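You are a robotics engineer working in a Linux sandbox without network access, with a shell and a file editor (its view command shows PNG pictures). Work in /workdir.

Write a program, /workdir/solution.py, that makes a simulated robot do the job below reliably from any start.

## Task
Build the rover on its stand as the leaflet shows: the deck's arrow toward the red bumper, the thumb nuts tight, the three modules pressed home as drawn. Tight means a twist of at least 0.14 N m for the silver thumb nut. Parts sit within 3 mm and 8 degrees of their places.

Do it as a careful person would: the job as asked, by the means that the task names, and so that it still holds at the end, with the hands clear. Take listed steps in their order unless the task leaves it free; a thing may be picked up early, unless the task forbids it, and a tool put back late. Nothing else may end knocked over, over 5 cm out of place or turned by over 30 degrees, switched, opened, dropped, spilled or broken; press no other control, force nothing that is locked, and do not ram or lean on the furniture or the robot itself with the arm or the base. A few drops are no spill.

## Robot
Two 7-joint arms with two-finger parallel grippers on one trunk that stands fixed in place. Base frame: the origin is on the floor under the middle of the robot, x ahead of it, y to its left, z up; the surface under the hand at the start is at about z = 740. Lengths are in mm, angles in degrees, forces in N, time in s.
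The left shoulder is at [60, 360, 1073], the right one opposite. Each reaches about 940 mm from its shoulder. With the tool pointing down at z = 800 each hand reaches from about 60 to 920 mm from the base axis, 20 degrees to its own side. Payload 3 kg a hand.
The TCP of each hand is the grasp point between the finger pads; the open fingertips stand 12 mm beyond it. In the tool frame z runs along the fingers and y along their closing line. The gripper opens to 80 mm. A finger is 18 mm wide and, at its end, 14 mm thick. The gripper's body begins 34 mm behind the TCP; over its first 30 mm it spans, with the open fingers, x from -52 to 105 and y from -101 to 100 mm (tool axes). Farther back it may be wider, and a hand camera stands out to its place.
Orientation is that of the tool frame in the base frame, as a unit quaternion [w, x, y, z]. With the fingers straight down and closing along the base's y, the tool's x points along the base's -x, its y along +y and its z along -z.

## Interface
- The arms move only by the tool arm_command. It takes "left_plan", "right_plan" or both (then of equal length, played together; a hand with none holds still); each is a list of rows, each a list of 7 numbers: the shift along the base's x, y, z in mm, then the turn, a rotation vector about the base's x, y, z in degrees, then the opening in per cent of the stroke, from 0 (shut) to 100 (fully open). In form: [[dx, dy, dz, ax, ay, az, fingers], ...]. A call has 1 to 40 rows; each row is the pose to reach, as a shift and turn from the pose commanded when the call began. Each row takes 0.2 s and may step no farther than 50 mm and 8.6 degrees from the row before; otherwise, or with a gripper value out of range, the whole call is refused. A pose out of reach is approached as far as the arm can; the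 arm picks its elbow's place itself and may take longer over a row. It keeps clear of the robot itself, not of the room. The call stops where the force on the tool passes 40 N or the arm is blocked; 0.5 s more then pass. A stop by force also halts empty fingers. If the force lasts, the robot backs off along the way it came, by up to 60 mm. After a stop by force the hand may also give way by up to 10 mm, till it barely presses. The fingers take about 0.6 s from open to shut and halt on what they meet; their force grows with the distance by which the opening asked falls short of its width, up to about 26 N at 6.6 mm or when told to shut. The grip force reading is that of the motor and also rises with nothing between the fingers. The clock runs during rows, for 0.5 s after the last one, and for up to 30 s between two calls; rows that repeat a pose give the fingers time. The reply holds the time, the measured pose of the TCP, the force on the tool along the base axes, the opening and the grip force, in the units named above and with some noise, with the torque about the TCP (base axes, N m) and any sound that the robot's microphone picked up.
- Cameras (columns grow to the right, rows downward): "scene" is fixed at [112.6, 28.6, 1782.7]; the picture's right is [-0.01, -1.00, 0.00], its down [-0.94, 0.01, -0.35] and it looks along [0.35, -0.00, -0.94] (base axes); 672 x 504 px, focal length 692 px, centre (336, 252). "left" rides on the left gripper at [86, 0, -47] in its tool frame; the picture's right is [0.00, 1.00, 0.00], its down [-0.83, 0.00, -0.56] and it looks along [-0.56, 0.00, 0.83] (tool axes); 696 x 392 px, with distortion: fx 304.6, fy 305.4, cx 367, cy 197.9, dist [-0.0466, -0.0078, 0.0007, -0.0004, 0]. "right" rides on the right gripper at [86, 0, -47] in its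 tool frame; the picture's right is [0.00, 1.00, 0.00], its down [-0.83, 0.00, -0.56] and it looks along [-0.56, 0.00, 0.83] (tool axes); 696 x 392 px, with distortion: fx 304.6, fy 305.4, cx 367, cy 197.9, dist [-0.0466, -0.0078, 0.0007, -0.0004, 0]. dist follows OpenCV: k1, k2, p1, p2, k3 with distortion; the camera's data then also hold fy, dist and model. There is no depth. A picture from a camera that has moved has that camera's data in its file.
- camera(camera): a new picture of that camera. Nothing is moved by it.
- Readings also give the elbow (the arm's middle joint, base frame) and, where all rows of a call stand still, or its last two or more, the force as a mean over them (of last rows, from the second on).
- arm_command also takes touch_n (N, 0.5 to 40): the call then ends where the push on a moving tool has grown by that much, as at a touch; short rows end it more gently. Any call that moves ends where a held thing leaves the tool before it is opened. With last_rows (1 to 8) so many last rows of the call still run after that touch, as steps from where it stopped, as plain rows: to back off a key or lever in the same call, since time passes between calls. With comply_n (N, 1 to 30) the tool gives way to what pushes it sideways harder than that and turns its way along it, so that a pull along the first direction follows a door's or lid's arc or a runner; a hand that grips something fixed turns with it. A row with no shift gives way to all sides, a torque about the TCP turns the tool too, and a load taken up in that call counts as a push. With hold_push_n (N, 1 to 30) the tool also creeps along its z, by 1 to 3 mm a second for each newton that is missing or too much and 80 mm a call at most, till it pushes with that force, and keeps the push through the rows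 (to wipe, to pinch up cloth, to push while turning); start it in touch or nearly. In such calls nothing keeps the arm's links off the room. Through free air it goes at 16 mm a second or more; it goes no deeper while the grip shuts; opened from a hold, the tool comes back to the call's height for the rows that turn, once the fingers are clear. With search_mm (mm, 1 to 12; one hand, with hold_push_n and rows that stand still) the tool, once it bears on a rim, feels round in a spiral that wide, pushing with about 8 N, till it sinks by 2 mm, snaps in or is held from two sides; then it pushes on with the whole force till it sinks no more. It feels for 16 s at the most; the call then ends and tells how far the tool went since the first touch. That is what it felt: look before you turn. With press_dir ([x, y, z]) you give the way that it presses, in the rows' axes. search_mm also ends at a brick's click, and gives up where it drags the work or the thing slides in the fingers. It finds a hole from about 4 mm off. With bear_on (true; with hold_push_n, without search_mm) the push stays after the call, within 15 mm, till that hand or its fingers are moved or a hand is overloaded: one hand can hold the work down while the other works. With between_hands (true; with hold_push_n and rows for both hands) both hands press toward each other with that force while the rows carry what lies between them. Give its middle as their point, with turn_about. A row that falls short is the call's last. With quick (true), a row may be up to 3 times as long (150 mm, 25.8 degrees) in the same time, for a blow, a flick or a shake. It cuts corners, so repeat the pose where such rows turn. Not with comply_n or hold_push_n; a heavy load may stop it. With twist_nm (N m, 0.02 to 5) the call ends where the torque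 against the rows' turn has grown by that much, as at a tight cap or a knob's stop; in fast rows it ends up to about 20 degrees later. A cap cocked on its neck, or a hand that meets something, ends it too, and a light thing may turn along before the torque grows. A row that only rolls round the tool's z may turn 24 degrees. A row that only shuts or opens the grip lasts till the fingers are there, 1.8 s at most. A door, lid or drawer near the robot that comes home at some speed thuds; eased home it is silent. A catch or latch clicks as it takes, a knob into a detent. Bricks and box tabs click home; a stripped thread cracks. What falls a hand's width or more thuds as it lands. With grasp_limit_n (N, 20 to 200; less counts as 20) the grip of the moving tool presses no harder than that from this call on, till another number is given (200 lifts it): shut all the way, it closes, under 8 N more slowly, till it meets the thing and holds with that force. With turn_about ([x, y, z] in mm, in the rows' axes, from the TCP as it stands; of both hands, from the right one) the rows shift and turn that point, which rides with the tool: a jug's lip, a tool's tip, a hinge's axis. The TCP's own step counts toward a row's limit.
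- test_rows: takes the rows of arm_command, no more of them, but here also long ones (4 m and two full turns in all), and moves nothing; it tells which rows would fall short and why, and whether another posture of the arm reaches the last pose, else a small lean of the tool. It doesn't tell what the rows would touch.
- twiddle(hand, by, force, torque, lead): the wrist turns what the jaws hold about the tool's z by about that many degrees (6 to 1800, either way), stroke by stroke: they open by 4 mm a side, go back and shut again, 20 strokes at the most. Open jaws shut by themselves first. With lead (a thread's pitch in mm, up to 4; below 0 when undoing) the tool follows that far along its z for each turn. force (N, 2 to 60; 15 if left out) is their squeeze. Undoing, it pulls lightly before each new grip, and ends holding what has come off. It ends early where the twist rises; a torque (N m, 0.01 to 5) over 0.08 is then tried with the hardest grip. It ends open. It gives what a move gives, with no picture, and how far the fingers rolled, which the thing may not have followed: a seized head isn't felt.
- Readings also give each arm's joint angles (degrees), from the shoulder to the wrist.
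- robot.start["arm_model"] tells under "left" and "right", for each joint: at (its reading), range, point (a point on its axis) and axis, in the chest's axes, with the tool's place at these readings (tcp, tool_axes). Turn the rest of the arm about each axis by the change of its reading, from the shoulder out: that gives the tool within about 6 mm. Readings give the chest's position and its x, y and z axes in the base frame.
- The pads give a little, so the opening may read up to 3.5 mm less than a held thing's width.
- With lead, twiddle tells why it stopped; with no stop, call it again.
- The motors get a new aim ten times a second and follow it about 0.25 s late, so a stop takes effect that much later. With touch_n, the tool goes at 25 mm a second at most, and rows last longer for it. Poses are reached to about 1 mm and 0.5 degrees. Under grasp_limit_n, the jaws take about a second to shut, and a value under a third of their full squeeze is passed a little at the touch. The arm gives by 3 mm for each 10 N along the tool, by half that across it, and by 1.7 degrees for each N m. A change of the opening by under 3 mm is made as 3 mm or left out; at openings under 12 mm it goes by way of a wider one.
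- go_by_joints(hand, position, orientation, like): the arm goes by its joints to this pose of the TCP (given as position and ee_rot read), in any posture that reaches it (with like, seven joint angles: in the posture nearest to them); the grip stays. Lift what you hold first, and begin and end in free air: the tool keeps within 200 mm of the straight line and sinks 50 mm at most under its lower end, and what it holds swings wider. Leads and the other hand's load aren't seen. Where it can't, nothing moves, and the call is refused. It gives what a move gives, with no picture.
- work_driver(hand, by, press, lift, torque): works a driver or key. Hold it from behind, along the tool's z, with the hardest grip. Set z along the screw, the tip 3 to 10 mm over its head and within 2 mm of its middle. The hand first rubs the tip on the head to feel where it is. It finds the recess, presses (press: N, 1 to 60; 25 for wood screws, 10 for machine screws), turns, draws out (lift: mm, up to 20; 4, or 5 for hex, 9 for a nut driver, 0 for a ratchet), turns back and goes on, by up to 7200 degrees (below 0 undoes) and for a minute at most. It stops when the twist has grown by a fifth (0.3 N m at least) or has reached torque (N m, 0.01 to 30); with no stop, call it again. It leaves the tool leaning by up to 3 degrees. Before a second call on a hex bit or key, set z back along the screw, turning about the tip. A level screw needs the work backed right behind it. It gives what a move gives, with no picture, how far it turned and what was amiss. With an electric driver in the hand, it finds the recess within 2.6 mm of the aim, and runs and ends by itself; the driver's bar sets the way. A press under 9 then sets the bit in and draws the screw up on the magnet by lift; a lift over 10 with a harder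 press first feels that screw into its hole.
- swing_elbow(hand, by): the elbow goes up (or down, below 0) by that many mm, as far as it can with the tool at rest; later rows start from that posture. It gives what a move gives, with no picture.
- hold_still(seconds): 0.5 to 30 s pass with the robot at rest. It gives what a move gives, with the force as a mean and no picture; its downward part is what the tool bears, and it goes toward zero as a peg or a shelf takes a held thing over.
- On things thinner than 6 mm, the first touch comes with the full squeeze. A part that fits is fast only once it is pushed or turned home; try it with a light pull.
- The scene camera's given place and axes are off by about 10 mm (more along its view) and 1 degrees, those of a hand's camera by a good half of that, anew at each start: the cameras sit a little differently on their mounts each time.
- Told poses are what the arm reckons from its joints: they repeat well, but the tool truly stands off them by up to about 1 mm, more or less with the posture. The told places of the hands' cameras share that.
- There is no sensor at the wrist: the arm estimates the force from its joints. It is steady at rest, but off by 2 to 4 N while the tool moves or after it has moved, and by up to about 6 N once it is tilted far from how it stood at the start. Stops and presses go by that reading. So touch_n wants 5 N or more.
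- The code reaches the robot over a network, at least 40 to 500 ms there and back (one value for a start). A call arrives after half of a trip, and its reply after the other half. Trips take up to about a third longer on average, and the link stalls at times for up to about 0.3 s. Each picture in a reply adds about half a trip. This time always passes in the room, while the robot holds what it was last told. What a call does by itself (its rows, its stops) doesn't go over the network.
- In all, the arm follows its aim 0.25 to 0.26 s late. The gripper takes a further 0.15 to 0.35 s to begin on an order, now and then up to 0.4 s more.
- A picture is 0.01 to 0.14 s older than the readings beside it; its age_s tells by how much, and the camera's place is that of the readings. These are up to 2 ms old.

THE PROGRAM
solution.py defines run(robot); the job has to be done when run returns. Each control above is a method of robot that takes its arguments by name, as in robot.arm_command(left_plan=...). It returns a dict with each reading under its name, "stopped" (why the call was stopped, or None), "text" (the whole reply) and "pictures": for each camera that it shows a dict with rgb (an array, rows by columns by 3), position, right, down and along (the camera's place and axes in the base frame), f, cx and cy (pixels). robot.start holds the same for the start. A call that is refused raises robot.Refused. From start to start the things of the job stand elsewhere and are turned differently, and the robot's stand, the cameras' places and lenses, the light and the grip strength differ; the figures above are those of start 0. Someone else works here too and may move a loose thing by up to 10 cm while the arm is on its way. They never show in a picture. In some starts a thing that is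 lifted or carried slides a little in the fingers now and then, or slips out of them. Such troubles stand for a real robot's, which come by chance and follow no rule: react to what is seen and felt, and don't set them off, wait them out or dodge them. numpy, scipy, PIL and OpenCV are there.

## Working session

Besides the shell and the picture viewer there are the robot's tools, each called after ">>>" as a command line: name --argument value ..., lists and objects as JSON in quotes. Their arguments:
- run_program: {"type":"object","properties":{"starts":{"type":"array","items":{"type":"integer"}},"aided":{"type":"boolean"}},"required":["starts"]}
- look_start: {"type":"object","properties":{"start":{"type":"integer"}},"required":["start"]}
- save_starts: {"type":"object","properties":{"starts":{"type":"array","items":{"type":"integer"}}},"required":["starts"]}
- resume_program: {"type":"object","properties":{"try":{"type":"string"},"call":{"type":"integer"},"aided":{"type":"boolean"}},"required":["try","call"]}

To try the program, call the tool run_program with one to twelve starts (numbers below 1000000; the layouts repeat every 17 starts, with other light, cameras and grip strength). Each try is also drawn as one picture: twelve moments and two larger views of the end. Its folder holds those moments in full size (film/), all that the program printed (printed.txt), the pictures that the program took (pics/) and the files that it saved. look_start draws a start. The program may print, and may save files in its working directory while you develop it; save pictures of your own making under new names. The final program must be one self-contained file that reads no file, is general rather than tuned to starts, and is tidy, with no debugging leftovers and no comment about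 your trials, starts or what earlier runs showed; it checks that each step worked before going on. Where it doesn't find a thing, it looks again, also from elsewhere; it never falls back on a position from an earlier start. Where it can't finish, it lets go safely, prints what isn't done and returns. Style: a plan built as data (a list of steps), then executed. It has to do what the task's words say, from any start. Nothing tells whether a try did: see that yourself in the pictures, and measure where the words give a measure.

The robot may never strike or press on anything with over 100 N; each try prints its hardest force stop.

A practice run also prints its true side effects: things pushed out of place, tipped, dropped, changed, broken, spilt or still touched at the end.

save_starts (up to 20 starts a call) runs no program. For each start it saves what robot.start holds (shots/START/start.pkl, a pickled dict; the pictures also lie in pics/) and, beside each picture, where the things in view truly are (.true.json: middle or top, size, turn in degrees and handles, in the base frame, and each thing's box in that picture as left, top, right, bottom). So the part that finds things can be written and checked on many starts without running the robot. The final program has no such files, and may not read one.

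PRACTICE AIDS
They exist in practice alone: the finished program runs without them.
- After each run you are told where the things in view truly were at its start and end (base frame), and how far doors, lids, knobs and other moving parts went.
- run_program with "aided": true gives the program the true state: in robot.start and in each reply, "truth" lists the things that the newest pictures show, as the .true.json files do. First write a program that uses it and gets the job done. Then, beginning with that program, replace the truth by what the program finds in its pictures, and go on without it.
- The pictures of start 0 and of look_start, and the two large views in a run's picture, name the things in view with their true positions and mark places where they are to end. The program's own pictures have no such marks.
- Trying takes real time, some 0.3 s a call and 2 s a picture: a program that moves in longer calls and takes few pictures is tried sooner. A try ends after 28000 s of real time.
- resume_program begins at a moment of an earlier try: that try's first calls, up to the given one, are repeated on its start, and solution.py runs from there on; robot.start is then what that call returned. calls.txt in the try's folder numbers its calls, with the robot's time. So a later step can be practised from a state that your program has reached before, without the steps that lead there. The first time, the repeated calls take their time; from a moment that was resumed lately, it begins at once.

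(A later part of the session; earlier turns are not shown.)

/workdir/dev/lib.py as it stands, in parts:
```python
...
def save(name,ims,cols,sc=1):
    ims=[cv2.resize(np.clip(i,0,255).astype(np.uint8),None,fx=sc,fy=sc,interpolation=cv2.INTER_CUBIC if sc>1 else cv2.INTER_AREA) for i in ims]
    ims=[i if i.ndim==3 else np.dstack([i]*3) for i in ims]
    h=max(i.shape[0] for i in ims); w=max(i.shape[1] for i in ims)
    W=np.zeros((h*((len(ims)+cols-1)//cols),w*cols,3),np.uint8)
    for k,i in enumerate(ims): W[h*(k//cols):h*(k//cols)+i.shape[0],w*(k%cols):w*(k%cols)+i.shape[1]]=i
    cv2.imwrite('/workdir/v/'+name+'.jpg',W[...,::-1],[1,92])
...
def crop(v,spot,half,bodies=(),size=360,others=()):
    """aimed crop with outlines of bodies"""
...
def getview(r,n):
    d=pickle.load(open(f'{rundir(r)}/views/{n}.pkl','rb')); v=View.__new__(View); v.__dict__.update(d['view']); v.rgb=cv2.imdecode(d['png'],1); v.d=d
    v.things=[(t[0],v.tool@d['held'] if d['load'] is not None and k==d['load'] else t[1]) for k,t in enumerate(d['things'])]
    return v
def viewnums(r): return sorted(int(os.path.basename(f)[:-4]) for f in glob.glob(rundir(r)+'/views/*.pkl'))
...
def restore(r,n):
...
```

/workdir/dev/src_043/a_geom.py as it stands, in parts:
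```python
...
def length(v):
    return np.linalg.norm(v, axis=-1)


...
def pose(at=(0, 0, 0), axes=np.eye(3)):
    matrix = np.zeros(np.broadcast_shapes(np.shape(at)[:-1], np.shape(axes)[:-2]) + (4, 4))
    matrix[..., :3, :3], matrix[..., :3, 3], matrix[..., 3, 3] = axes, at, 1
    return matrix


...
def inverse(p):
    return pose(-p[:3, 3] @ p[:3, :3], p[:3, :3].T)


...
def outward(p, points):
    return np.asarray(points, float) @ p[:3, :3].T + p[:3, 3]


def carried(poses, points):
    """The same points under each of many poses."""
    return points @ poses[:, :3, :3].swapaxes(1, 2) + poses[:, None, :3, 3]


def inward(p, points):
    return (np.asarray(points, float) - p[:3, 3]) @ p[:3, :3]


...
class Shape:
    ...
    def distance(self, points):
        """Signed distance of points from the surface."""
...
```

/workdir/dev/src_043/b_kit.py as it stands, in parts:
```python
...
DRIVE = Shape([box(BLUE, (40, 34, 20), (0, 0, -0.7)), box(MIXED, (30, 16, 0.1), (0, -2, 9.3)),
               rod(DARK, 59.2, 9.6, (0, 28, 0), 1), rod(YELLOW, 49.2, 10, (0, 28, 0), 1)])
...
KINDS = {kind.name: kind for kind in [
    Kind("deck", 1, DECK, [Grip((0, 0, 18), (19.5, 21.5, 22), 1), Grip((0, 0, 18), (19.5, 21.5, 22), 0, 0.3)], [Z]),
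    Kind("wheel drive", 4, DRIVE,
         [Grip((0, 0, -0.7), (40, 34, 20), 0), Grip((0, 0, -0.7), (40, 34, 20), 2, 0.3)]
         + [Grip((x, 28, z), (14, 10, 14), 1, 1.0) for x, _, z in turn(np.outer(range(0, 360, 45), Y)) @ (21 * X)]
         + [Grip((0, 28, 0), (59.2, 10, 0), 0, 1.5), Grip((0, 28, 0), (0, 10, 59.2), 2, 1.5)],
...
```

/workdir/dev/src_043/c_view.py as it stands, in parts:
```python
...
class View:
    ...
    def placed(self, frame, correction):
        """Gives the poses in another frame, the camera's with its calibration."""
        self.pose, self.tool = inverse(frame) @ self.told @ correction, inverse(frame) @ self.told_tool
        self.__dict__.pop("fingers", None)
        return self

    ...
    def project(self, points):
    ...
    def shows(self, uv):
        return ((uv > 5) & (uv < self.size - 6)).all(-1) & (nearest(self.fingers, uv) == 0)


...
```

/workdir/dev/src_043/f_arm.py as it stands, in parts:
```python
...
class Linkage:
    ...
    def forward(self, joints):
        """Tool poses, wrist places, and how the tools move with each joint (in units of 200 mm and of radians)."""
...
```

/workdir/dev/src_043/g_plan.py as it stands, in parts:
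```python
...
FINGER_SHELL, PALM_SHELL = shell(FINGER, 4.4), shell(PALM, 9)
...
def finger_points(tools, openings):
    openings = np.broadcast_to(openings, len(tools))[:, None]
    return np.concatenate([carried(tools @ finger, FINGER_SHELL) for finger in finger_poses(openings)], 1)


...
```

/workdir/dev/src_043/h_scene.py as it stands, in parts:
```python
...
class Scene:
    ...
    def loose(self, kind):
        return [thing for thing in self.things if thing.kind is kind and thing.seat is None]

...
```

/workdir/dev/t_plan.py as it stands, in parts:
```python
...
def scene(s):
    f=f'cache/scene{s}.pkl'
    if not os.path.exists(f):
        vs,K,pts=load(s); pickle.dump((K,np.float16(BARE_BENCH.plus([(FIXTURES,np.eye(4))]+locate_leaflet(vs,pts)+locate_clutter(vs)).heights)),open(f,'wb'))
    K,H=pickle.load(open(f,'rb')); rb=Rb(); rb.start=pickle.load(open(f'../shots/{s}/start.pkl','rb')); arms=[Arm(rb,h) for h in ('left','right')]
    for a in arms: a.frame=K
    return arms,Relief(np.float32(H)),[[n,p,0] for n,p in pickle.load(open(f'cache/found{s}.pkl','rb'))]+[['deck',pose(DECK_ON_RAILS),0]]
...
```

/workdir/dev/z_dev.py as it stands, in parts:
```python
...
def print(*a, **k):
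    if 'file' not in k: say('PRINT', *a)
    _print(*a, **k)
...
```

```bash
cd /workdir/dev; cat src/g_plan.py
```

```text
# ---------------------------------------------------------------- planning grasps

Reach = namedtuple("Reach", "cost tool opening")
Transfer = namedtuple("Transfer", "cost arm width held pick put")
Drag = namedtuple("Drag", "cost arm tool opening shift")


def shell(shape, step):
    """Points all over a shape, its corners among them."""
    points = []
    for solid in shape.solids:
        ticks = [np.linspace(-1, 1, int(np.ceil(2 * half / step)) + 1) for half in solid.half]
        cube = np.array([p for p in itertools.product(*ticks) if max(map(abs, p[:2])) == 1 or p[2] == 1])
        if solid.axis == 2:
            cube = cube[(cube[:, 2] == 1) | (np.arange(len(cube)) % 5 == 0)]
            cube[:, :2] /= np.maximum(length(cube[:, :2]), 1)[:, None]
        points.append(solid.centre + cube * solid.half)
    points = np.concatenate(points)
    return points[shape.distance(points + 0.1 * Z) > -0.05]


FINGER_SHELL, PALM_SHELL = shell(FINGER, 4.4), shell(PALM, 9)
FINGER_CORNERS = np.array([(x, y, FINGERTIP) for x in (-9, 9) for y in (0, 14)])
PALM_CORNERS = np.array([(x, y, -34) for x in (-20, 20) for y in (-101, -50, 0, 50, 101)] + [(-60, 0, -106)]
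                        + [(x, y, z) for x, half, z in ((-53, 15, -44), (70, 22, -49), (107, 22, -49))
                           for y in (-half, half)])
GAPS = np.array([7, 4.5, 2.5])
# How a transfer may depart from a square grasp: by a turn about the tool's axes with which the jaws come at the part,
# to right it as they shut, and by an angle about their closing line by which they leave it tipped, to right itself.
SKEWS = [np.r_[askew, 0] for askew in (0 * Z, 13 * Z, -13 * Z, 12 * X, -12 * X, 25 * Z, -25 * Z)]
ODD_SKEWS = [np.array([x, y, z, 0]) for z in (0, -6, 6, -19, 19, -33, 33) for x in (0, -9, 9) for y in (-2.5, 2.5)]
TIPS = [np.array([0, 0, 0, tip]) for tip in (-10, 10, -25, 25, -40, 40)]
DISC = np.array([r * turn(a) @ X for r in np.linspace(0, 1, 6) for a in ROUND])
HOPELESS, LAST_RESORT = 10.0, 15.0


def finger_points(tools, openings):
    openings = np.broadcast_to(openings, len(tools))[:, None]
    return np.concatenate([carried(tools @ finger, FINGER_SHELL) for finger in finger_poses(openings)], 1)


def headroom(relief, points):
    return (points[..., 2] - relief.at(points)).min(-1)


def clearance(relief, points):
    """Like headroom, but points may also pass under an overhang."""
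    high = points[..., 2]
    under = np.minimum(high - relief.at(points, 1), -relief.at(points, 2) - high)
    return np.maximum(high - relief.at(points), under).min(-1)


def crowding(relief, tools, openings):
    """How tight these poses are for the hand: 0 with room all round, infinite where it would touch."""
    costs, palm = np.full(len(tools), np.inf), carried(tools, PALM_SHELL)
    free = (headroom(relief.wider[4], palm) > 2) & (palm[..., 0].max(1) < WALL - 30)
    palm, fingers = palm[free], finger_points(tools[free], np.broadcast_to(openings, len(tools))[free])
    low = clearance(relief.wider[1], fingers)
    costs[free] = (np.where(low > 1.2, 0.4 * ramp(low, 3, 1.2), np.inf)
                   + 1.2 * (clearance(relief.wider[2], fingers) < 1) + 0.5 * (clearance(relief.wider[4], fingers) < 1)
                   + 1.0 * (headroom(relief.wider[6], palm) < 3) + 0.5 * ramp(headroom(relief.wider[10], palm), 10, 2))
    for failed in relief.shunned:
        parallel = abs(np.sum(tools[:, :3, :3] * failed[:3, :3], 1)).min(1) > np.cos(np.radians(20))
        costs += 1.5 * parallel * (length(tools[:, :3, 3] - failed[:3, 3]) < 12)
    return costs


def pinching(relief, tools, widths):
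    """The risk that jaws which shut to these widths catch more than their part; infinite where they would."""
    pads = finger_points(tools, widths + 1)
    return (np.where(clearance(relief, pads) < 0, np.inf, 0) + 2.0 * (clearance(relief.wider[2], pads) < 0.5)
            + 0.3 * (clearance(relief.wider[4], pads) < 0.5))


def slant(downward):
    """The cost of a tool that doesn't point straight down, from the downward part of its axis."""
    degrees = np.degrees(np.arccos(np.clip(downward, -1, 1)))
    return np.where(degrees < 70, (degrees / 45) ** 2 + 3 * ramp(degrees, 50, 70), np.inf)


def best_reaches(relief, arms, tools, widths, costs, spans=None, gaps=GAPS):
    """For each arm and each row of alternative tool poses: the best of them, and how far the jaws can open there.

    The shut jaws are a width apart; open, they have to clear the part's span, which is more where it lies askew.
    """
    live = np.isfinite(costs)
    choices = np.minimum((widths if spans is None else spans)[np.nonzero(live)[0]] + 2 * gaps[:, None], STROKE)
    tight = np.array([extra + crowding(relief, tools[live], choice) for choice, extra in zip(choices, (0, 0.15, 0.6))])
    openings, total = np.zeros(costs.shape), costs.copy()
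    openings[live], total[live] = tight.argmin(0).choose(choices), costs[live] + tight.min(0)
    live = np.isfinite(total)
    total[live] += pinching(relief, tools[live], widths[np.nonzero(live)[0]])
    for back in (12, 28, 50):
        live = np.isfinite(total)
        total[live] += 0.3 * crowding(relief, backed_off(tools[live], back), openings[live])
    live, reaches = np.isfinite(total), []
    for arm in arms:
        mine = total.copy()
        if live.any():
            mine[live] += np.maximum(arm.strain(tools[live]), arm.strain(moved(backed_off(tools[live], 50), 60 * Z)))
        best = np.arange(len(tools)), mine.argmin(1)
        reaches.append(Reach(mine[best], tools[best], openings[best]))
    return reaches


def rough_costs(grasps, poses, relief):
    """For each grasp and pose of the part: the cost of the tool's slant, infinite where the hand plainly collides."""
    costs = slant(-grasps.tools[:, :3, 2] @ poses[:, 2, :3].T)
    fingers = finger_poses(np.minimum(grasps.widths + 2 * GAPS[-1], STROKE)[:, None])
    tips = np.concatenate([carried(grasps.tools @ finger, FINGER_CORNERS) for finger in fingers], 1)
    palm = carried(grasps.tools, PALM_CORNERS)
    for column, where in zip(costs.T, poses):
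        live = np.flatnonzero(np.isfinite(column))
        column[live[clearance(relief.wider[1], outward(where, tips[live])) < 1.2]] = np.inf
        live = np.flatnonzero(np.isfinite(column))
        column[live[headroom(relief.wider[4], outward(where, palm[live])) < 2]] = np.inf
    return costs


def search_transfer(kind, start, goals, relief, arms, askew, enough):
    """The best transfer with this skew that costs less than enough."""
    def skewed(grasps):
        slope = np.radians(length(askew[::2]))
        return grasps._replace(tools=grasps.tools @ pose(axes=turn(askew[:3])),
                               widths=grasps.widths / np.cos(slope) + 18 * np.tan(slope))

    def tipped(grasps):
        middles = np.einsum("nji,nj->ni", grasps.tools[:, :3, :3], kind.shape.middle - grasps.tools[:, :3, 3])
        return grasps._replace(tools=grasps.tools @ pose(middles, turn(askew[3] * Y)) @ pose(-middles))

    starts = start @ kind.alike
    ends = np.concatenate([goal @ kind.alike[:len(ROUND)] for _, goal in goals])
    picks = rough_costs(skewed(kind.grasps), starts, relief)
    picks += 3 * (kind.grasps.tools[:, :3, 1] @ starts[:, 2, :3].T) ** 2 * kind.round
    live = np.isfinite(picks.min(1)) & (skewed(kind.grasps).widths < STROKE - 5)
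    grasps, picks = Grasps(*(column[live] for column in kind.grasps)), picks[live]
    puts = 1.3 * rough_costs(tipped(grasps), ends, relief)
    puts += np.repeat([cost for cost, _ in goals], len(ends) // len(goals))
    bounds, best = grasps.costs + picks.min(1) + puts.min(1), None
    order = np.lexsort((bounds, grasps.families))
    ranks = np.arange(len(order)) - np.searchsorted(grasps.families[order], grasps.families[order])
    order = order[np.isin(ranks, (0, 1, 3, 7, 15, 31))]
    order, batch = order[np.argsort(bounds[order])], max(12, 400 // len(ends))
    for number in range(8):
        chosen, order = order[:batch * 2 ** number:2 ** number], order[batch * 2 ** number:]
        chosen = chosen[bounds[chosen] + skew_cost(askew) < enough - 0.15]
        if not len(chosen):
            break
        some = Grasps(*(column[chosen] for column in grasps))
        taking = best_reaches(relief, arms, starts @ skewed(some).tools[:, None], some.widths, picks[chosen],
                              skewed(some).widths)
        hopeless = np.where(np.isfinite(np.min([reach.cost for reach in taking], 0)), 0, np.inf)
        leaving = best_reaches(relief, arms, ends @ tipped(some).tools[:, None], some.widths,
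                               puts[chosen] + hopeless[:, None])
        for arm, pick, put in zip(arms, taking, leaving):
            costs = some.costs + pick.cost + put.cost + skew_cost(askew) + 0.15 * arms.index(arm)
            k = costs.argmin()
            if costs[k] < enough:
                enough = costs[k]
                best = Transfer(costs[k], arm, some.widths[k], inverse(some.tools[k]),
                                *(Reach(*(column[k] for column in reach)) for reach in (pick, put)))
    return best


def skew_cost(askew):
    return abs(askew) @ (0.16, 0.1, 0.1, 0.03)


def best_transfer(kind, start, goals, relief, arms, enough=HOPELESS, skews=SKEWS):
    """The best way for one hand to take a part from a pose to one of the goals, each a cost with a pose."""
    best = None
    for askew in skews:
        if skew_cost(askew) + 1 < enough:
            best = search_transfer(kind, start, goals, relief, arms, askew, enough) or best
            enough = best.cost if best else enough
    return best


def lowered(kind, where, relief):
    """A part's pose once it has come straight down onto what is under it."""
    return moved(where, -headroom(relief, outward(where, kind.skin)) * Z)


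def tipping_angle(kind, rest):
    """How far an evenly built part can be tipped from a rest and still falls back onto it; 0 for other parts."""
    degrees = np.arange(0, 90, 3)
    ups = turn(np.array(ROUND))[:, None] @ turn(np.outer(degrees, X)) @ Z @ turn_onto(Z, rest).T
    heights = np.max(ups @ (kind.shape.middle - kind.skin).T, -1)
    rising = heights.max(1) > heights[:, 0] + 0.5
    return degrees[heights[rising].argmax(1)].min() if len(kind.alike) > 1 else 0


def toppled(kind, where, relief):
    """A part's pose once it has come down onto the nearest of its steady sides."""
    ups = np.concatenate(kind.steady_rests @ (where @ kind.alike)[:, :3, :3].swapaxes(1, 2))
    axes = turn_onto(ups[ups[:, 2].argmax()], Z) @ where[:3, :3]
    return lowered(kind, pose(outward(where, kind.shape.middle) - axes @ kind.shape.middle, axes), relief)


def at_rest(finding, views, others, relief):
    """A part that seems to lie about on a steady side lies just so, unless the pictures speak against it."""
    kind, seen = finding.kind, finding.pose
    resting = min((toppled(kind, seen, support) for support in (BARE_BENCH, relief)), key=lambda at: apart(at, seen)[0])
    mm, degrees = apart(resting, seen)
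    level = mm < 5 and degrees < 14 and confirm(kind, resting, views, others, (10, 10, 0.5, 0.001, 0.001, 3))
    return level if level and (kind.round and degrees < 7 or level.share > finding.share - 0.08) else finding


def free_places(kind, relief):
    """Level places on the mat or the blocks where a part can be set down: those with the most room round them."""
    mat = [(x, y, MAT_TOP) for x in range(-340, 341, 10) for y in range(-175, 40, 10) if y < -125 or abs(x) > 210]
    places = np.array(mat + [(x, y, MAT_TOP + 22) for x, y in BLOCKS if kind.shape.radius < 32], float)
    level = relief.at(places[:, None] + 12 * DISC).min(1) > places[:, 2] - 1
    level &= BARE_BENCH.at(places[:, None] + 0.8 * (kind.shape.radius + 8) * DISC).min(1) > MAT_TOP - 1
    for room in (45, 30, 20, 10, 0, -6):
        free = level & (relief.wider[6].at(places[:, None] + (kind.shape.radius + room) * DISC).max(1)
                        < places[:, 2] + 1)
        if free.sum() > 15:
            break
    return places[free]


def stops_for(kind, rest, near, relief, count):
    """Poses, turned every way, in which a part can be set down with one side up; seldom near the table's edge."""
    places = free_places(kind, relief)
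    liking = np.exp(-length(places - near) / 120) * ramp(places[:, 1], -190, -135) ** 2
    for yaw in RANDOM.uniform(0, 360) + 137.5 * np.arange(count if len(places) else 0):
        axes = turn(yaw * Z) @ turn_onto(rest, Z)
        yield lowered(kind, pose(RANDOM.choice(places, p=liking / liking.sum()) - axes @ kind.shape.middle, axes),
                      relief)


def best_turnover(kind, start, relief, arms, later):
    """The best way to tip a circuit board from its back onto its side, or to bring it to where that can be done."""
    near = np.r_[np.mean(BLOCKS, 0), MAT_TOP]
    sides = [(0, stop) for rest in kind.steady_rests[1:3] for stop in stops_for(kind, rest, near, later, 40)]
    direct, backs = best_transfer(kind, start, sides, relief, arms, skews=TIPS[2:]), []
    for stop in () if direct else stops_for(kind, -Z, near, later, 60):
        onward = best_transfer(kind, stop, sides, later, arms, HOPELESS - 1, TIPS[4:])
        backs += [(onward.cost, stop)] if onward else []
    return best_transfer(kind, start, backs, relief, arms, 2.5 * HOPELESS) if backs else direct


def best_stopover(kind, start, goals, relief, arms, later):
    """The best way to set a part down so that a new grasp takes it to its goal, or at least nearer to upright.

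    later is the relief as it will be when the part is taken up again.
    """
    if kind.shape in (CONTROLLER, DRIVER) and start[2, 2] < -0.7:
        return best_turnover(kind, start, relief, arms, later)
    aloft, options = [(0, moved(start, 100 * Z))], []
    for skews in (SKEWS, ODD_SKEWS):
        skews = [askew for askew in skews if search_transfer(kind, start, aloft, relief, arms, askew, LAST_RESORT)]
        if skews:
            break
    for rest in kind.steady_rests if skews else ():
        stops = []
        for stop in stops_for(kind, rest, start[:3, 3], later, 14):
            onward = best_transfer(kind, stop, goals, later, arms, 7, SKEWS[:1])
            stops.append((1.5 * onward.cost if onward else 12 + angle(rest, Z) / 20, stop))
            if sum(cost < 12 for cost, _ in stops) > 5:
                break
        tips = [skews[0] + tip for tip in TIPS if abs(tip[3]) < 0.65 * tipping_angle(kind, rest)]
        enough = LAST_RESORT + min((cost for cost, _ in stops), default=0)
        first = stops and best_transfer(kind, start, stops, relief, arms, enough, skews[:7] + tips)
        options += [first] if first else []
        if first and first.cost < 12:
            break
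    return min(options, key=lambda option: option.cost, default=None)


def way_out(kind, where, tool, width, relief):
    """The least shift that brings a grasped part and the fingers out from under whatever hangs over them."""
    def overhung(points):
        top, floor, ceiling = (relief.wider[1].at(points, layer) for layer in range(3))
        return (floor < points[..., 2]) & (points[..., 2] < np.minimum(top, 6 - ceiling))

    rays = 3 * Z + np.array([[far * turn(a) @ X for far in (0, 3, 6, 10, 15, 21, 28, 36, 45)] for a in ROUND])
    shifts = rays.reshape(-1, 3)
    points, fingers = carried(moved(where, shifts), kind.skin), finger_points(moved(tool, shifts), width)
    covered = np.maximum(overhung(points).mean(1), 0.01) + 0.3 * overhung(fingers).any(1)
    sunken = -clearance(relief, points)
    hand = np.concatenate([fingers, carried(moved(tool, shifts), PALM_SHELL)], 1)
    blocked = (sunken > max(sunken[0], 0) + 1) + 0.05 * np.sum(clearance(relief.wider[1], hand[:, :, None]) < 1.2, 1)
    costs = covered + 0.002 * length(shifts) + np.maximum.accumulate(blocked.reshape(rays.shape[:2]), 1).ravel()
    return shifts[costs.argmin()]


def drag_targets(kind, where, relief, arms):
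    """Shifts of a part along rays, and their costs: how far each leaves it from where it can well be grasped."""
    spot = outward(where, kind.shape.middle)
    shifts = np.array([[far * turn(a) @ X for far in range(0, 91, 10)] for a in ROUND])
    sunken = -clearance(relief, outward(where, kind.skin) + shifts[..., None, :])
    brink = (BARE_BENCH.at(spot + shifts - 20 * Y) < -1) & (shifts[..., 1] < -1)
    free = np.cumsum((sunken > max(sunken[0, 0], 0) + 1.5) | brink, 1) == 0
    costs = 20 + np.mean(np.maximum(relief.at((spot + shifts)[..., None, :] + 60 * DISC), 0), -1)
    for shift in shifts[:, 3::3][free[:, 3::3]]:
        there = moved(where, shift)
        transfer = best_transfer(kind, there, [(0, moved(there, 100 * Z))], relief, arms, skews=SKEWS[:1])
        if transfer:
            costs = np.minimum(costs, transfer.cost + length(shifts - shift) / 6)
    return shifts, np.where(free, costs + length(shifts) / 25, np.inf)


def best_drag(kind, where, relief, arms):
    """How the fingertips can drag a part by its top toward where it can be grasped; one that rolls, they cradle."""
    spot, rolls = outward(where, kind.shape.middle), kind.round and abs(where[2, 2]) < 0.3
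    opening = 1.4 * kind.shape.high[0] * rolls
    axes = np.array([tool_axes(yaw, lean) for yaw in range(0, 360, 10) for lean in (-6, -3, 0, 15, 30, 38, 45)])
    axes = axes[rolls * abs(axes[:, :, 1] @ where[:3, 2]) < 0.3]
    offsets = np.array([(x, y, -FINGERTIP) for x in (2, 8, 14)[:3 - rolls] for y in ((0,) if rolls else (0, -11, 11))])
    tools = np.concatenate(pose(spot, axes) @ pose(offsets)[:, None])
    gaps = headroom(BARE_BENCH.plus([(kind.shape, where)]), finger_points(tools, opening))
    tools = moved(tools, -np.outer(gaps + 0.5, Z))
    costs = slant(-tools[:, 2, 2]) + np.repeat(length(offsets[:, :2]) / 20, len(axes))
    reaches = best_reaches(relief, arms, tools[:, None], np.full(len(tools), opening), costs[:, None],
                           gaps=0 * GAPS[:1])
    costs = np.array([reach.cost for reach in reaches])
    shifts, worth = drag_targets(kind, where, relief, arms)
    options = []
    for which, k in np.transpose(np.unravel_index(np.argsort(costs, axis=None)[:30], costs.shape)):
        tight = crowding(relief, moved(tools[k], shifts.reshape(-1, 3)), opening).reshape(worth.shape)
        total = (costs[which, k] + np.maximum.accumulate(tight, 1) + worth)[:, 1:]
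        options.append(Drag(total.min(), arms[which], tools[k], opening, shifts[:, 1:].reshape(-1, 3)[total.argmin()]))
    return min((drag for drag in options if np.isfinite(drag.cost)), key=lambda drag: drag.cost, default=None)
```

```bash
cd /workdir/dev; cat sheet.py; sed -n 40,80p lib.py; grep -n "TAKE\|PRINT\|identify\|refind" ../runs/043_start863/log.txt | sed -n 17,50p | cut -c1-170; sed -n 1,152p src/b_kit.py | grep -n -i "palm\|finger" 
```

```text
import sys,pickle,cv2,numpy as np
d=pickle.load(open(sys.argv[1],'rb'))['log']; idx=eval(sys.argv[2]); sc=float(sys.argv[3]); cols=int(sys.argv[4])
ims=[cv2.putText(cv2.resize(d[i]['pic']['rgb'][...,::-1],None,fx=sc,fy=sc,interpolation=cv2.INTER_AREA),str(i),(4,14),0,.5,(255,255,0),1) for i in idx]
while len(ims)%cols: ims.append(ims[0]*0)
cv2.imwrite('/workdir/v/sheet.jpg',np.vstack([np.hstack(ims[i:i+cols]) for i in range(0,len(ims),cols)]),[1,92])
    v.things=[(t[0],v.tool@d['held'] if d['load'] is not None and k==d['load'] else t[1]) for k,t in enumerate(d['things'])]
    return v
def viewnums(r): return sorted(int(os.path.basename(f)[:-4]) for f in glob.glob(rundir(r)+'/views/*.pkl'))
class Refused(Exception): pass
class FakeRobot:
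    start={}; Refused=Refused
def restore(r,n):
    d=pickle.load(open(f'{rundir(r)}/ck{n}.pkl','rb')); b=Builder.__new__(Builder); b.arms=[]
    for x in d['arms']:
        a=Arm.__new__(Arm); a.linkage=Linkage.__new__(Linkage); a.linkage.__dict__.update(x.pop('link')); a.barred=[]; a.__dict__.update(x,load=None); b.arms.append(a)
    b.working=next((a for a in b.arms if a.side==d['working']),None)
    b.scene=Scene([(Shape([Solid(*x) for x in s],st),p) for s,st,p in d['fixed']])
    for n,p,seat,so,*fast in d['things']:
        t=Thing(KINDS[n],p); t.fast=any(fast); t.stopovers=so; t.seat=next((s for s in SEATS if s.name==seat),None); b.scene.things.append(t)
    return b
def fmt(p): return f"({p[0,3]:.1f},{p[1,3]:.1f},{p[2,3]:.1f} t{angle(p[:3,2],Z):.0f})"
def ftr(tr): return tr and f"{tr.arm.side} c{tr.cost:.1f} w{tr.width:.0f} op{tr.pick.opening:.0f}/{tr.put.opening:.0f} {angle(tr.pick.tool[:3,2],-Z):.0f}/{angle(tr.put.tool[:3,2],-Z):.0f} -> {fmt(tr.put.tool@tr.held)}"
77:#77 TAKE thumb nut (-6.8,-64.0,13.4 t3) left c2.1 w21 op35/35 15/15 -> (-130.0,-145.0,14.0 t0)
88:#87  refind -0.6 0.1 0.6 0.3 2.6 -0.0
100:#95 PRINT make room round the chassis: the left hand didn't get all the way (stopped in row 6 (left hand): the force on the tool passed its limit at 50 N (the reading
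136:#115 TAKE wheel drive (-210.3,70.7,22.1 t16) right c1.3 w40 op54/49 16/0 -> (-84.0,26.0,52.7 t0)
145:#123  refind 0.3 -0.3 1.3 -0.5 -0.1 -0.0
186:#144 TAKE wheel drive (-199.0,-119.0,39.2 t8) right c0.8 w40 op54/49 8/0 -> (84.0,26.0,52.7 t0)
195:#153   identify [-204.4 -124.8   38.7] wheel drive 1.28/0.71 (-123.3,-124.1,33.4 t87)
197:#153  refind 75.6 -6.4 -7.0 -96.0 -24.5 -28.8
198:#153 PRINT place the front left wheel drive: the wheel drive lies otherwise than it seemed
209:#165 TAKE wheel drive (-316.0,105.8,17.2 t37) left c2.0 w40 op54/49 37/0 -> (84.0,26.0,52.7 t0)
217:#173  refind -0.3 0.1 1.2 1.2 -2.7 1.8
261:#197 TAKE wheel drive (-309.6,-125.6,24.0 t26) left c1.3 w40 op54/49 26/0 -> (-84.0,-26.0,52.7 t0)
272:#207  refind -0.7 -0.3 0.6 0.1 0.6 -0.5
319:#234 TAKE wheel drive (-123.4,-125.3,32.2 t90) left c9.7 w20 op34/34 6/6 -> (-136.8,-131.2,31.5 t90)
329:#243  refind -0.1 0.5 -0.5 0.0 -0.0 -0.4
354:#257 TAKE wheel drive (-136.6,-131.0,31.5 t90) right c5.5 w10 op24/24 47/45 -> (84.0,-26.0,52.7 t0)
363:#266   identify [-129.8 -134.8   33.4] wheel drive 1.13/0.60 (-136.1,-132.5,32.0 t89)
365:#266  refind 0.7 -1.7 0.1 0.0 0.0 0.2
412:#293 TAKE battery (-52.0,-174.8,17.1 t0) right c0.3 w36 op50/50 0/0 -> (0.0,0.0,51.5 t0)
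422:#302  refind 0.1 -0.6 1.3 0.2 0.1 -0.1
465:#325 TAKE spacer (66.2,116.4,11.9 t2) right c1.0 w12 op26/26 13/15 -> (-40.0,36.0,55.0 t0)
477:#336  refind -0.3 -0.5 0.3 -1.8 -0.4 0.0
531:#370 TAKE spacer (113.2,-123.2,19.7 t179) right c0.5 w12 op26/21 8/7 -> (40.0,36.0,55.0 t0)
541:#379  refind -0.7 -0.2 0.5 -0.5 0.9 -0.0
598:#416 TAKE spacer (113.2,-190.2,20.2 t1) left c1.1 w12 op26/26 1/0 -> (-40.0,-36.0,55.0 t0)
609:#426  refind -0.7 0.3 -0.4 0.3 0.8 -0.0
664:#461 TAKE spacer (368.0,-73.3,20.3 t1) right c0.3 w12 op26/26 1/0 -> (40.0,-36.0,55.0 t0)
674:#470  refind -0.3 -0.2 -0.1 -0.6 1.0 -0.0
776:#519 TAKE deck (255.1,19.8,23.2 t0) right c0.0 w22 op36/36 0/0 -> (0.0,0.0,69.0 t0)
784:#527  refind 0.0 -0.2 0.2 0.2 0.1 -0.0
830:#553 TAKE thumb nut (24.8,-183.2,13.4 t1) left c0.9 w21 op35/35 1/0 -> (-40.0,36.0,79.0 t0)
840:#562  refind -0.1 0.4 0.2 -0.7 0.3 -0.0
965:#651 TAKE thumb nut (-189.6,18.3,36.1 t0) right c0.3 w21 op35/35 0/0 -> (40.0,36.0,79.0 t0)
973:#658  refind 0.5 -2.0 0.2 0.0 0.0 0.0
53:STROKE, FINGERTIP = 80, 12.5
54:FINGER = Shape([box(DARK, (wide, thick, front - back), (0, thick / 2, (front + back) / 2)) for wide, thick, back, front
55:                in ((18, 14, -5.5, FINGERTIP), (20, 18, -12, -5.5), (21, 22, -18, -12), (21, 26, -34, -18))])
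56:PALM = Shape([box(WHITE, (40, 202, 30), (0, 0, -49)), box(WHITE, (62, 204, 42), (0, 0, -85)),
61:def finger_poses(opening):
62:    """Where the two fingers are in the tool frame."""
113:                depth = np.minimum(9 - abs(pads[..., 0]), np.minimum(FINGERTIP - 0.5 - pads[..., 2], pads[..., 2] + 7))
117:                beside = np.maximum(abs(skin[..., 0]) - 10, skin[..., 2] - FINGERTIP)
```

```bash
cd /workdir/dev; cat > /tmp/t863.py <<'E'
from lib import *
r='43/863'; print(viewnums(r)[:40])
ims=[]
for n in (45,47,50,53,87,98,149,153,157,160):
    if n not in viewnums(r): continue
    v=getview(r,n)
    if not hasattr(v,'tool'): continue
    ims.append(n)
print(ims)
B=restore(r,77)
P=[t.pose for t in B.scene.loose(KINDS['wheel drive']) if abs(t.pose[0,3]+199)<3][0]; print(P)
out=[]
ns=[n for n in viewnums(r) if n<166]
vs={n:getview(r,n) for n in ns}
for n,v in vs.items():
    arm=[a for a in B.arms if a.side==v.d['side']][0]
    v.placed(arm.frame,arm.correction)
sel=[n for n,v in vs.items() if v.shows(v.project(np.array([[-190,-120,35.]])))[0] and length(v.eye-(-190,-120,35))<330]
print(sel)
save('t',[cv2.putText(crop(vs[n],(-185,-122,35),95,[(DRIVE,P)]).copy(),str(n),(4,20),0,.7,(255,255,0),2) for n in sel[:12]],4)
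E
PYTHONPATH=.:$PYTHONPATH python /tmp/t863.py
```

```text
[4, 6, 10, 13, 16, 19, 22, 25, 28, 31, 34, 37, 40, 44, 47, 50, 53, 56, 59, 62, 65, 68, 71, 74, 77, 81, 87, 98, 102, 109, 112, 115, 118, 123, 133, 144, 149, 153, 159, 162]
[47, 50, 53, 87, 98, 149, 153]
[[  -0.73   -0.68    0.04 -198.95]
 [   0.67   -0.73   -0.13 -118.99]
 [   0.12   -0.07    0.99   39.24]
 [   0.      0.      0.      1.  ]]
[22, 44, 50, 53, 56, 62, 77, 98, 109, 115, 149, 153, 165]
```

View /workdir/v/t.jpg

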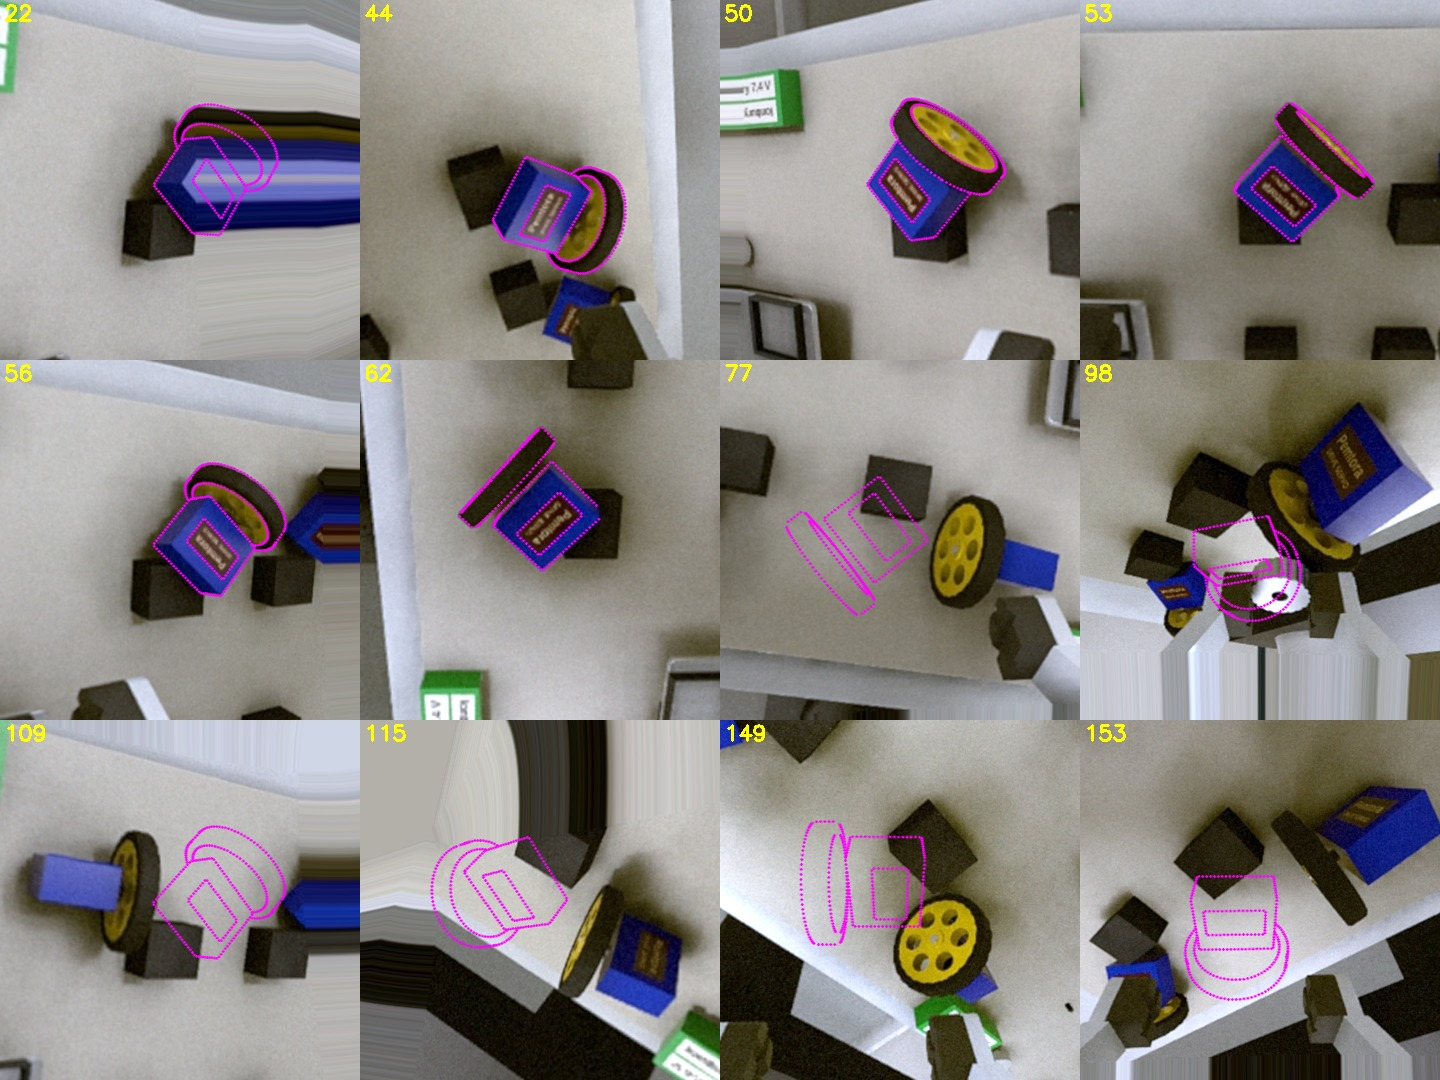

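```bash
cd /workdir/dev; cat > /tmp/t863b.py <<'E'
from lib import *
r='43/863'
B=restore(r,77)
out=[]
for n in (62,65,68,71,74,77):
    v=getview(r,n); arm=[a for a in B.arms if a.side==v.d['side']][0]; v.placed(arm.frame,arm.correction)
    im=v.rgb.copy()
    for p,c in (((-205,-125,38),(255,0,255)),((-130,-130,32),(0,255,255))):
        uv=v.project(np.array([p],float))[0]
        if abs(uv).max()<3000: cv2.circle(im,tuple(int(x) for x in uv),14,c,1)
    out.append(cv2.putText(im,str(n),(4,20),0,.7,(255,255,0),2))
save('t',out,2)
E
PYTHONPATH=.:$PYTHONPATH python /tmp/t863b.py; cat ../runs/*/log.txt | grep -o "passed its limit at [0-9]* N" | sort | uniq -c; cat ../runs/0[34]*/log.txt | grep NOTE | grep -o "stopped[^']*" | sed 's/[0-9]\+/N/g; s/left hand/H/; s/right hand/H/' | sort | uniq -c | sort -rn | head
```

```text
      5 passed its limit at 40 N
      1 passed its limit at 41 N
      1 passed its limit at 42 N
      2 passed its limit at 50 N
      1 passed its limit at 51 N
      1 passed its limit at 55 N
      1 passed its limit at 66 N
     11 stopped in row N (H): the held thing left the tool; the commanded pose is now the measured one
      7 stopped (H): the held thing left the tool; the commanded pose is now the measured one
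      6 stopped in row N (H): the force on the tool changed by as much as was asked; the commanded pose now lies on the row
      5 stopped in row N (H): the force on the tool passed its limit at N N (the readings are from after the stop); the commanded pose is now the measured one
```

View /workdir/v/t.jpg

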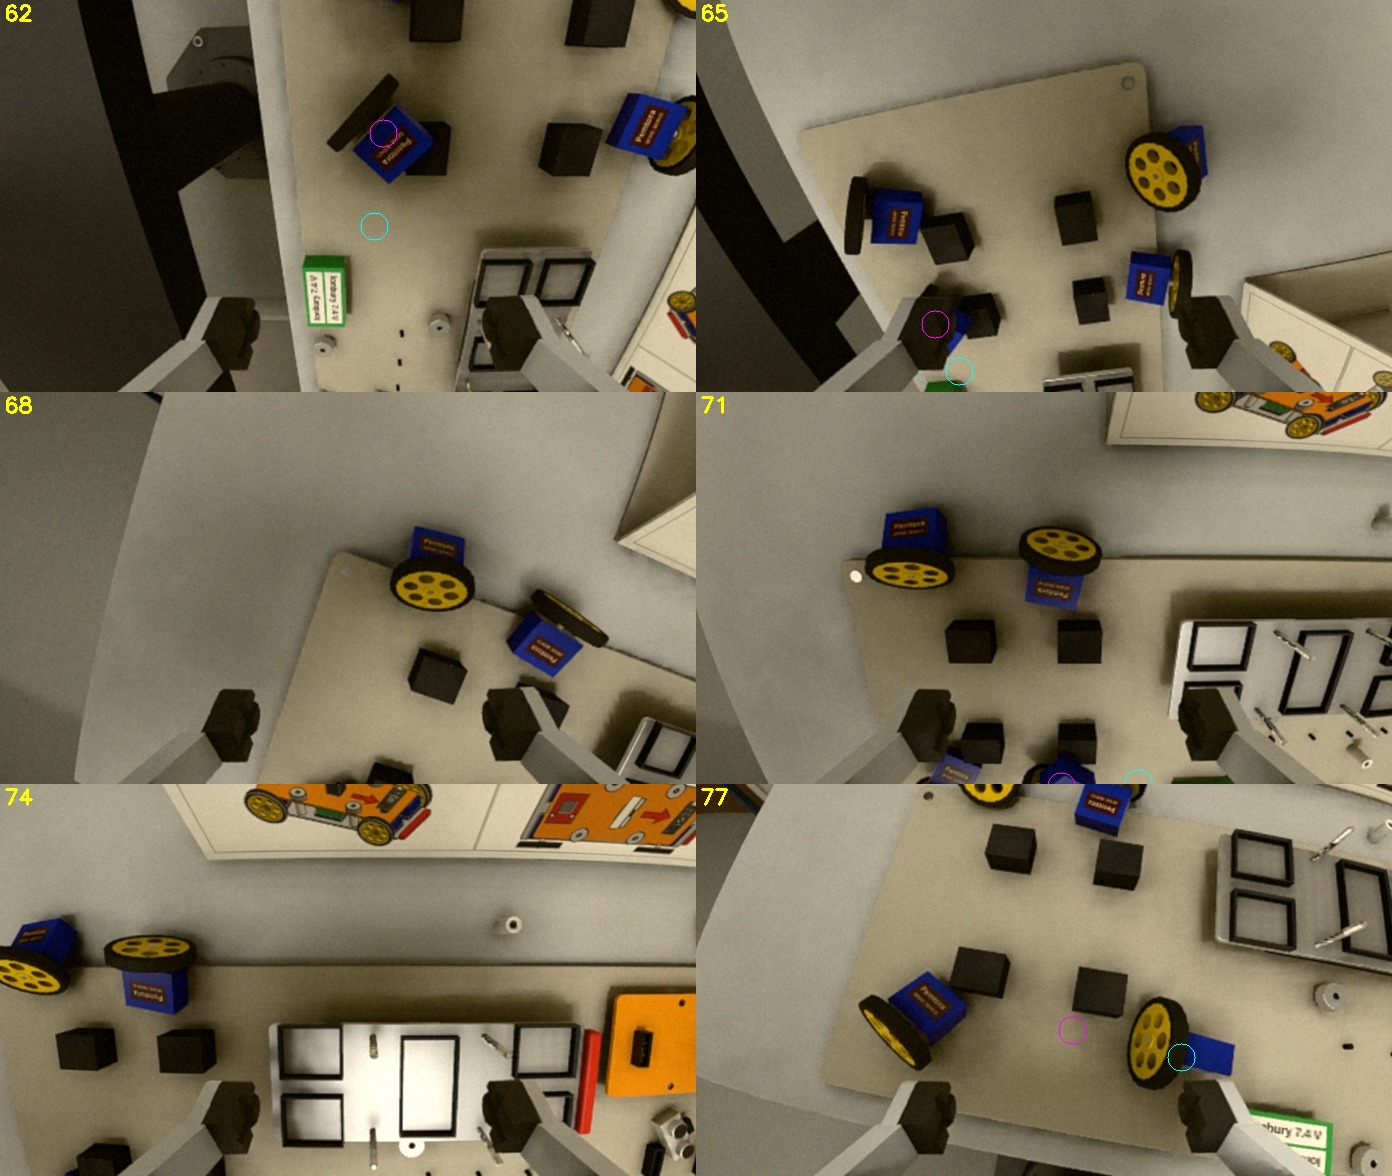

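```bash
cd /workdir/dev; cat > /tmp/t863c.py <<'E'
from lib import *
r='43/863'
B=restore(r,77); arm=B.arms[0]
P=[t.pose for t in B.scene.loose(KINDS['wheel drive']) if abs(t.pose[0,3]+199)<3][0]
qs=np.array([[28,14,0,129,-20,22,-133],[43,25,-1,115,-45,25,-98],[54,-1,0,158,-92,42,-32]],float)
for a,b in zip(qs,qs[1:]):
    way=inverse(arm.frame)@arm.linkage.forward(np.linspace(a,b,30))[0]
    pts=np.concatenate([carried(way,PALM_SHELL),finger_points(way,80)],1)
    d=np.array([DRIVE.distance(inward(P,p)).min() for p in pts]); print(d.round(0), pts[...,2].min())
print(outward(P,KINDS['wheel drive'].skin)[:,2].max())
E
PYTHONPATH=.:$PYTHONPATH python /tmp/t863c.py; sed -n 70,80p ../runs/043_start863/calls.txt; grep -B3 -h "passed its limit" ../runs/0[234]*/log.txt | grep -v PRINT | cut -c1-140 | tail -40
```

```text
[190. 189. 188. 187. 186. 185. 185. 185. 184. 184. 184. 184. 185. 185. 185. 186. 187. 188. 189. 188. 187. 186. 184. 183. 183. 182. 181. 181. 180. 180.] 151.0089223851337
[180. 172. 165. 158. 151. 145. 140. 134. 129. 121. 113. 107. 100.  95.  89.  85.  82.  80.  74.  69.  64.  61.  59.  57.  56.  56.  55.  56.  58.  61.] 118.40246502442153
67.19363465715801
70 81.5 s hold_still
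71 81.5 s camera
72 84.0 s go_by_joints
73 85.0 s hold_still
74 85.1 s camera
75 88.2 s go_by_joints
76 89.3 s hold_still
77 89.3 s camera
78 122.2 s go_by_joints
79 123.4 s arm_command
80 124.5 s hold_still
#3054   . arm r 1 [659.4, -51.3, 831.4] F [-6.0, -12.5, 25.5] M [-0.16, 0.06, -0.11] op 19.8 41.3 q[27, 39, 0, 97, 0, 43, 27] 3.3s
#3055   . arm r 1 [659.4, -51.0, 831.1] F [-8.4, -15.6, 30.1] M [-0.19, 0.05, -0.11] op 19.8 41.2 q[27, 39, 0, 97, 0, 43, 27] 3.3s
#3056   . arm r 1 [660.3, -49.8, 832.0] F [-2.1, 0.2, 2.9] M [-0.02, 0.21, -0.08] op 19.8 41.2 q[27, 39, 0, 97, 0, 43, 27] 3.9s
#3056   NOTE ['stopped in row 1 (right hand): the force on the tool passed its limit at 42 N (the readings are from after the stop); the com
--
#1617   . arm l 1 [575.1, 90.6, 768.9] F [1.3, 0.4, 0.4] M [-0.08, 0.29, 0.14] op 66.7 0.1 q[28, 34, -1, 120, -16, 21, -130] 0.7s
#1617   settle True 4 -0.1 0.4 -0.1 0.1 0.1 -0.0
#1618   . arm l 2 [574.6, 89.8, 772.2] F [0.9, 0.5, 0.3] M [0.03, 0.21, 0.04] op 22.3 0.0 q[28, 34, -1, 121, -16, 21, -130] 2.6s
#1618   NOTE ['stopped in row 1 (left hand): the force on the tool passed its limit at 40 N (the readings are from after the stop); the comm
--
#659   . arm r 5 [393.4, -295.5, 766.0] F [3.0, -0.2, 0.8] M [0.04, 0.2, 0.23] op 26.3 0.1 q[9, 14, 0, 159, -5, 12, -181] 1.1s
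#659   settle True 1 -0.2 0.3 -0.1 0.2 -0.1 -0.2
#660   . arm r 2 [393.0, -295.3, 766.5] F [0.4, 1.6, 3.5] M [-0.07, 0.16, 0.28] op 11.4 40.2 q[8, 14, 1, 159, -4, 13, -182] 1.8s
#660   NOTE ['stopped in row 1 (right hand): the force on the tool passed its limit at 55 N (the readings are from after the stop); the comm
--
#1419   . arm l 5 [453.3, 18.5, 830.4] F [-2.3, 0.8, -0.9] M [-0.04, -0.26, 0.06] op 73.0 0.1 q[35, 19, 5, 135, 53, 21, -95] 0.9s
#1419   settle True 1 -0.0 0.3 -0.6 0.1 -0.0 -0.1
#1420   . arm l 2 [453.7, 17.9, 834.8] F [-1.9, -1.6, 0.8] M [-0.16, -0.25, -0.29] op 0.0 30.1 q[35, 18, 5, 135, 52, 21, -94] 3.4s
#1420   NOTE ['stopped in row 1 (left hand): the force on the tool passed its limit at 40 N (the readings are from after the stop); the comm
--
#1088   . arm l 2 [387.4, 31.0, 762.9] F [0.4, -0.5, -1.1] M [0.07, 0.07, -0.11] op 20.5 31.0 q[43, 24, 1, 141, -2, 13, -86] 1.4s
#1089   . arm l 4 [387.4, 30.7, 771.1] F [-0.9, -0.7, 0.0] M [0.12, -0.08, -0.36] op 20.1 31.2 q[43, 23, 1, 142, -2, 14, -86] 2.4s
#1090   . arm l 2 [387.2, 30.9, 772.3] F [-2.0, 0.2, -0.6] M [-0.1, -0.12, -0.2] op 0.0 22.4 q[43, 23, 1, 142, -2, 14, -86] 3.6s
#1090   NOTE ['stopped in row 2 (left hand): the force on the tool passed its limit at 51 N (the readings are from after the stop); the comm
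--
#1231   . arm r 1 [506.1, -201.0, 838.2] F [1.4, -1.4, 10.9] M [0.09, 0.0, 0.32] op 0.0 33.4 q[19, 13, 0, 142, 0, 23, -70] 3.3s
#1232   . arm r 1 [506.1, -201.0, 837.7] F [3.3, -1.5, 10.9] M [0.08, -0.03, 0.34] op 0.0 33.3 q[19, 13, 0, 142, 0, 23, -70] 3.8s
#1233   . arm r 1 [505.6, -201.2, 837.3] F [1.1, -1.7, -2.2] M [0.07, -0.11, 0.36] op 0.0 33.4 q[19, 13, 0, 142, 0, 23, -70] 5.0s
#1233   NOTE ['stopped in row 1 (left hand): the force on the tool passed its limit at 40 N (the readings are from after the stop); the comm
--
#93   . arm l 4 [444.7, -110.3, 861.2] F [-2.2, 0.9, -2.0] M [-0.03, -0.11, -0.02] op 20.5 42.6 q[54, 25, -3, 120, -23, 27, 74] 1.6s
#94   . go_ l 0 [393.3, 33.4, 861.7] F [-0.4, -0.6, -0.6] M [0.03, -0.18, -0.05] op 20.2 42.9 q[41, 13, 3, 133, -3, 48, -184] 8.8s
#95   . arm l 6 [400.5, 31.7, 823.4] F [-1.4, -0.7, 1.3] M [0.12, -0.14, -0.13] op 20.2 42.4 q[40, 19, 4, 132, -4, 42, -183] 3.0s
#95   NOTE ['stopped in row 6 (left hand): the force on the tool passed its limit at 50 N (the readings are from after the stop); the comman
```

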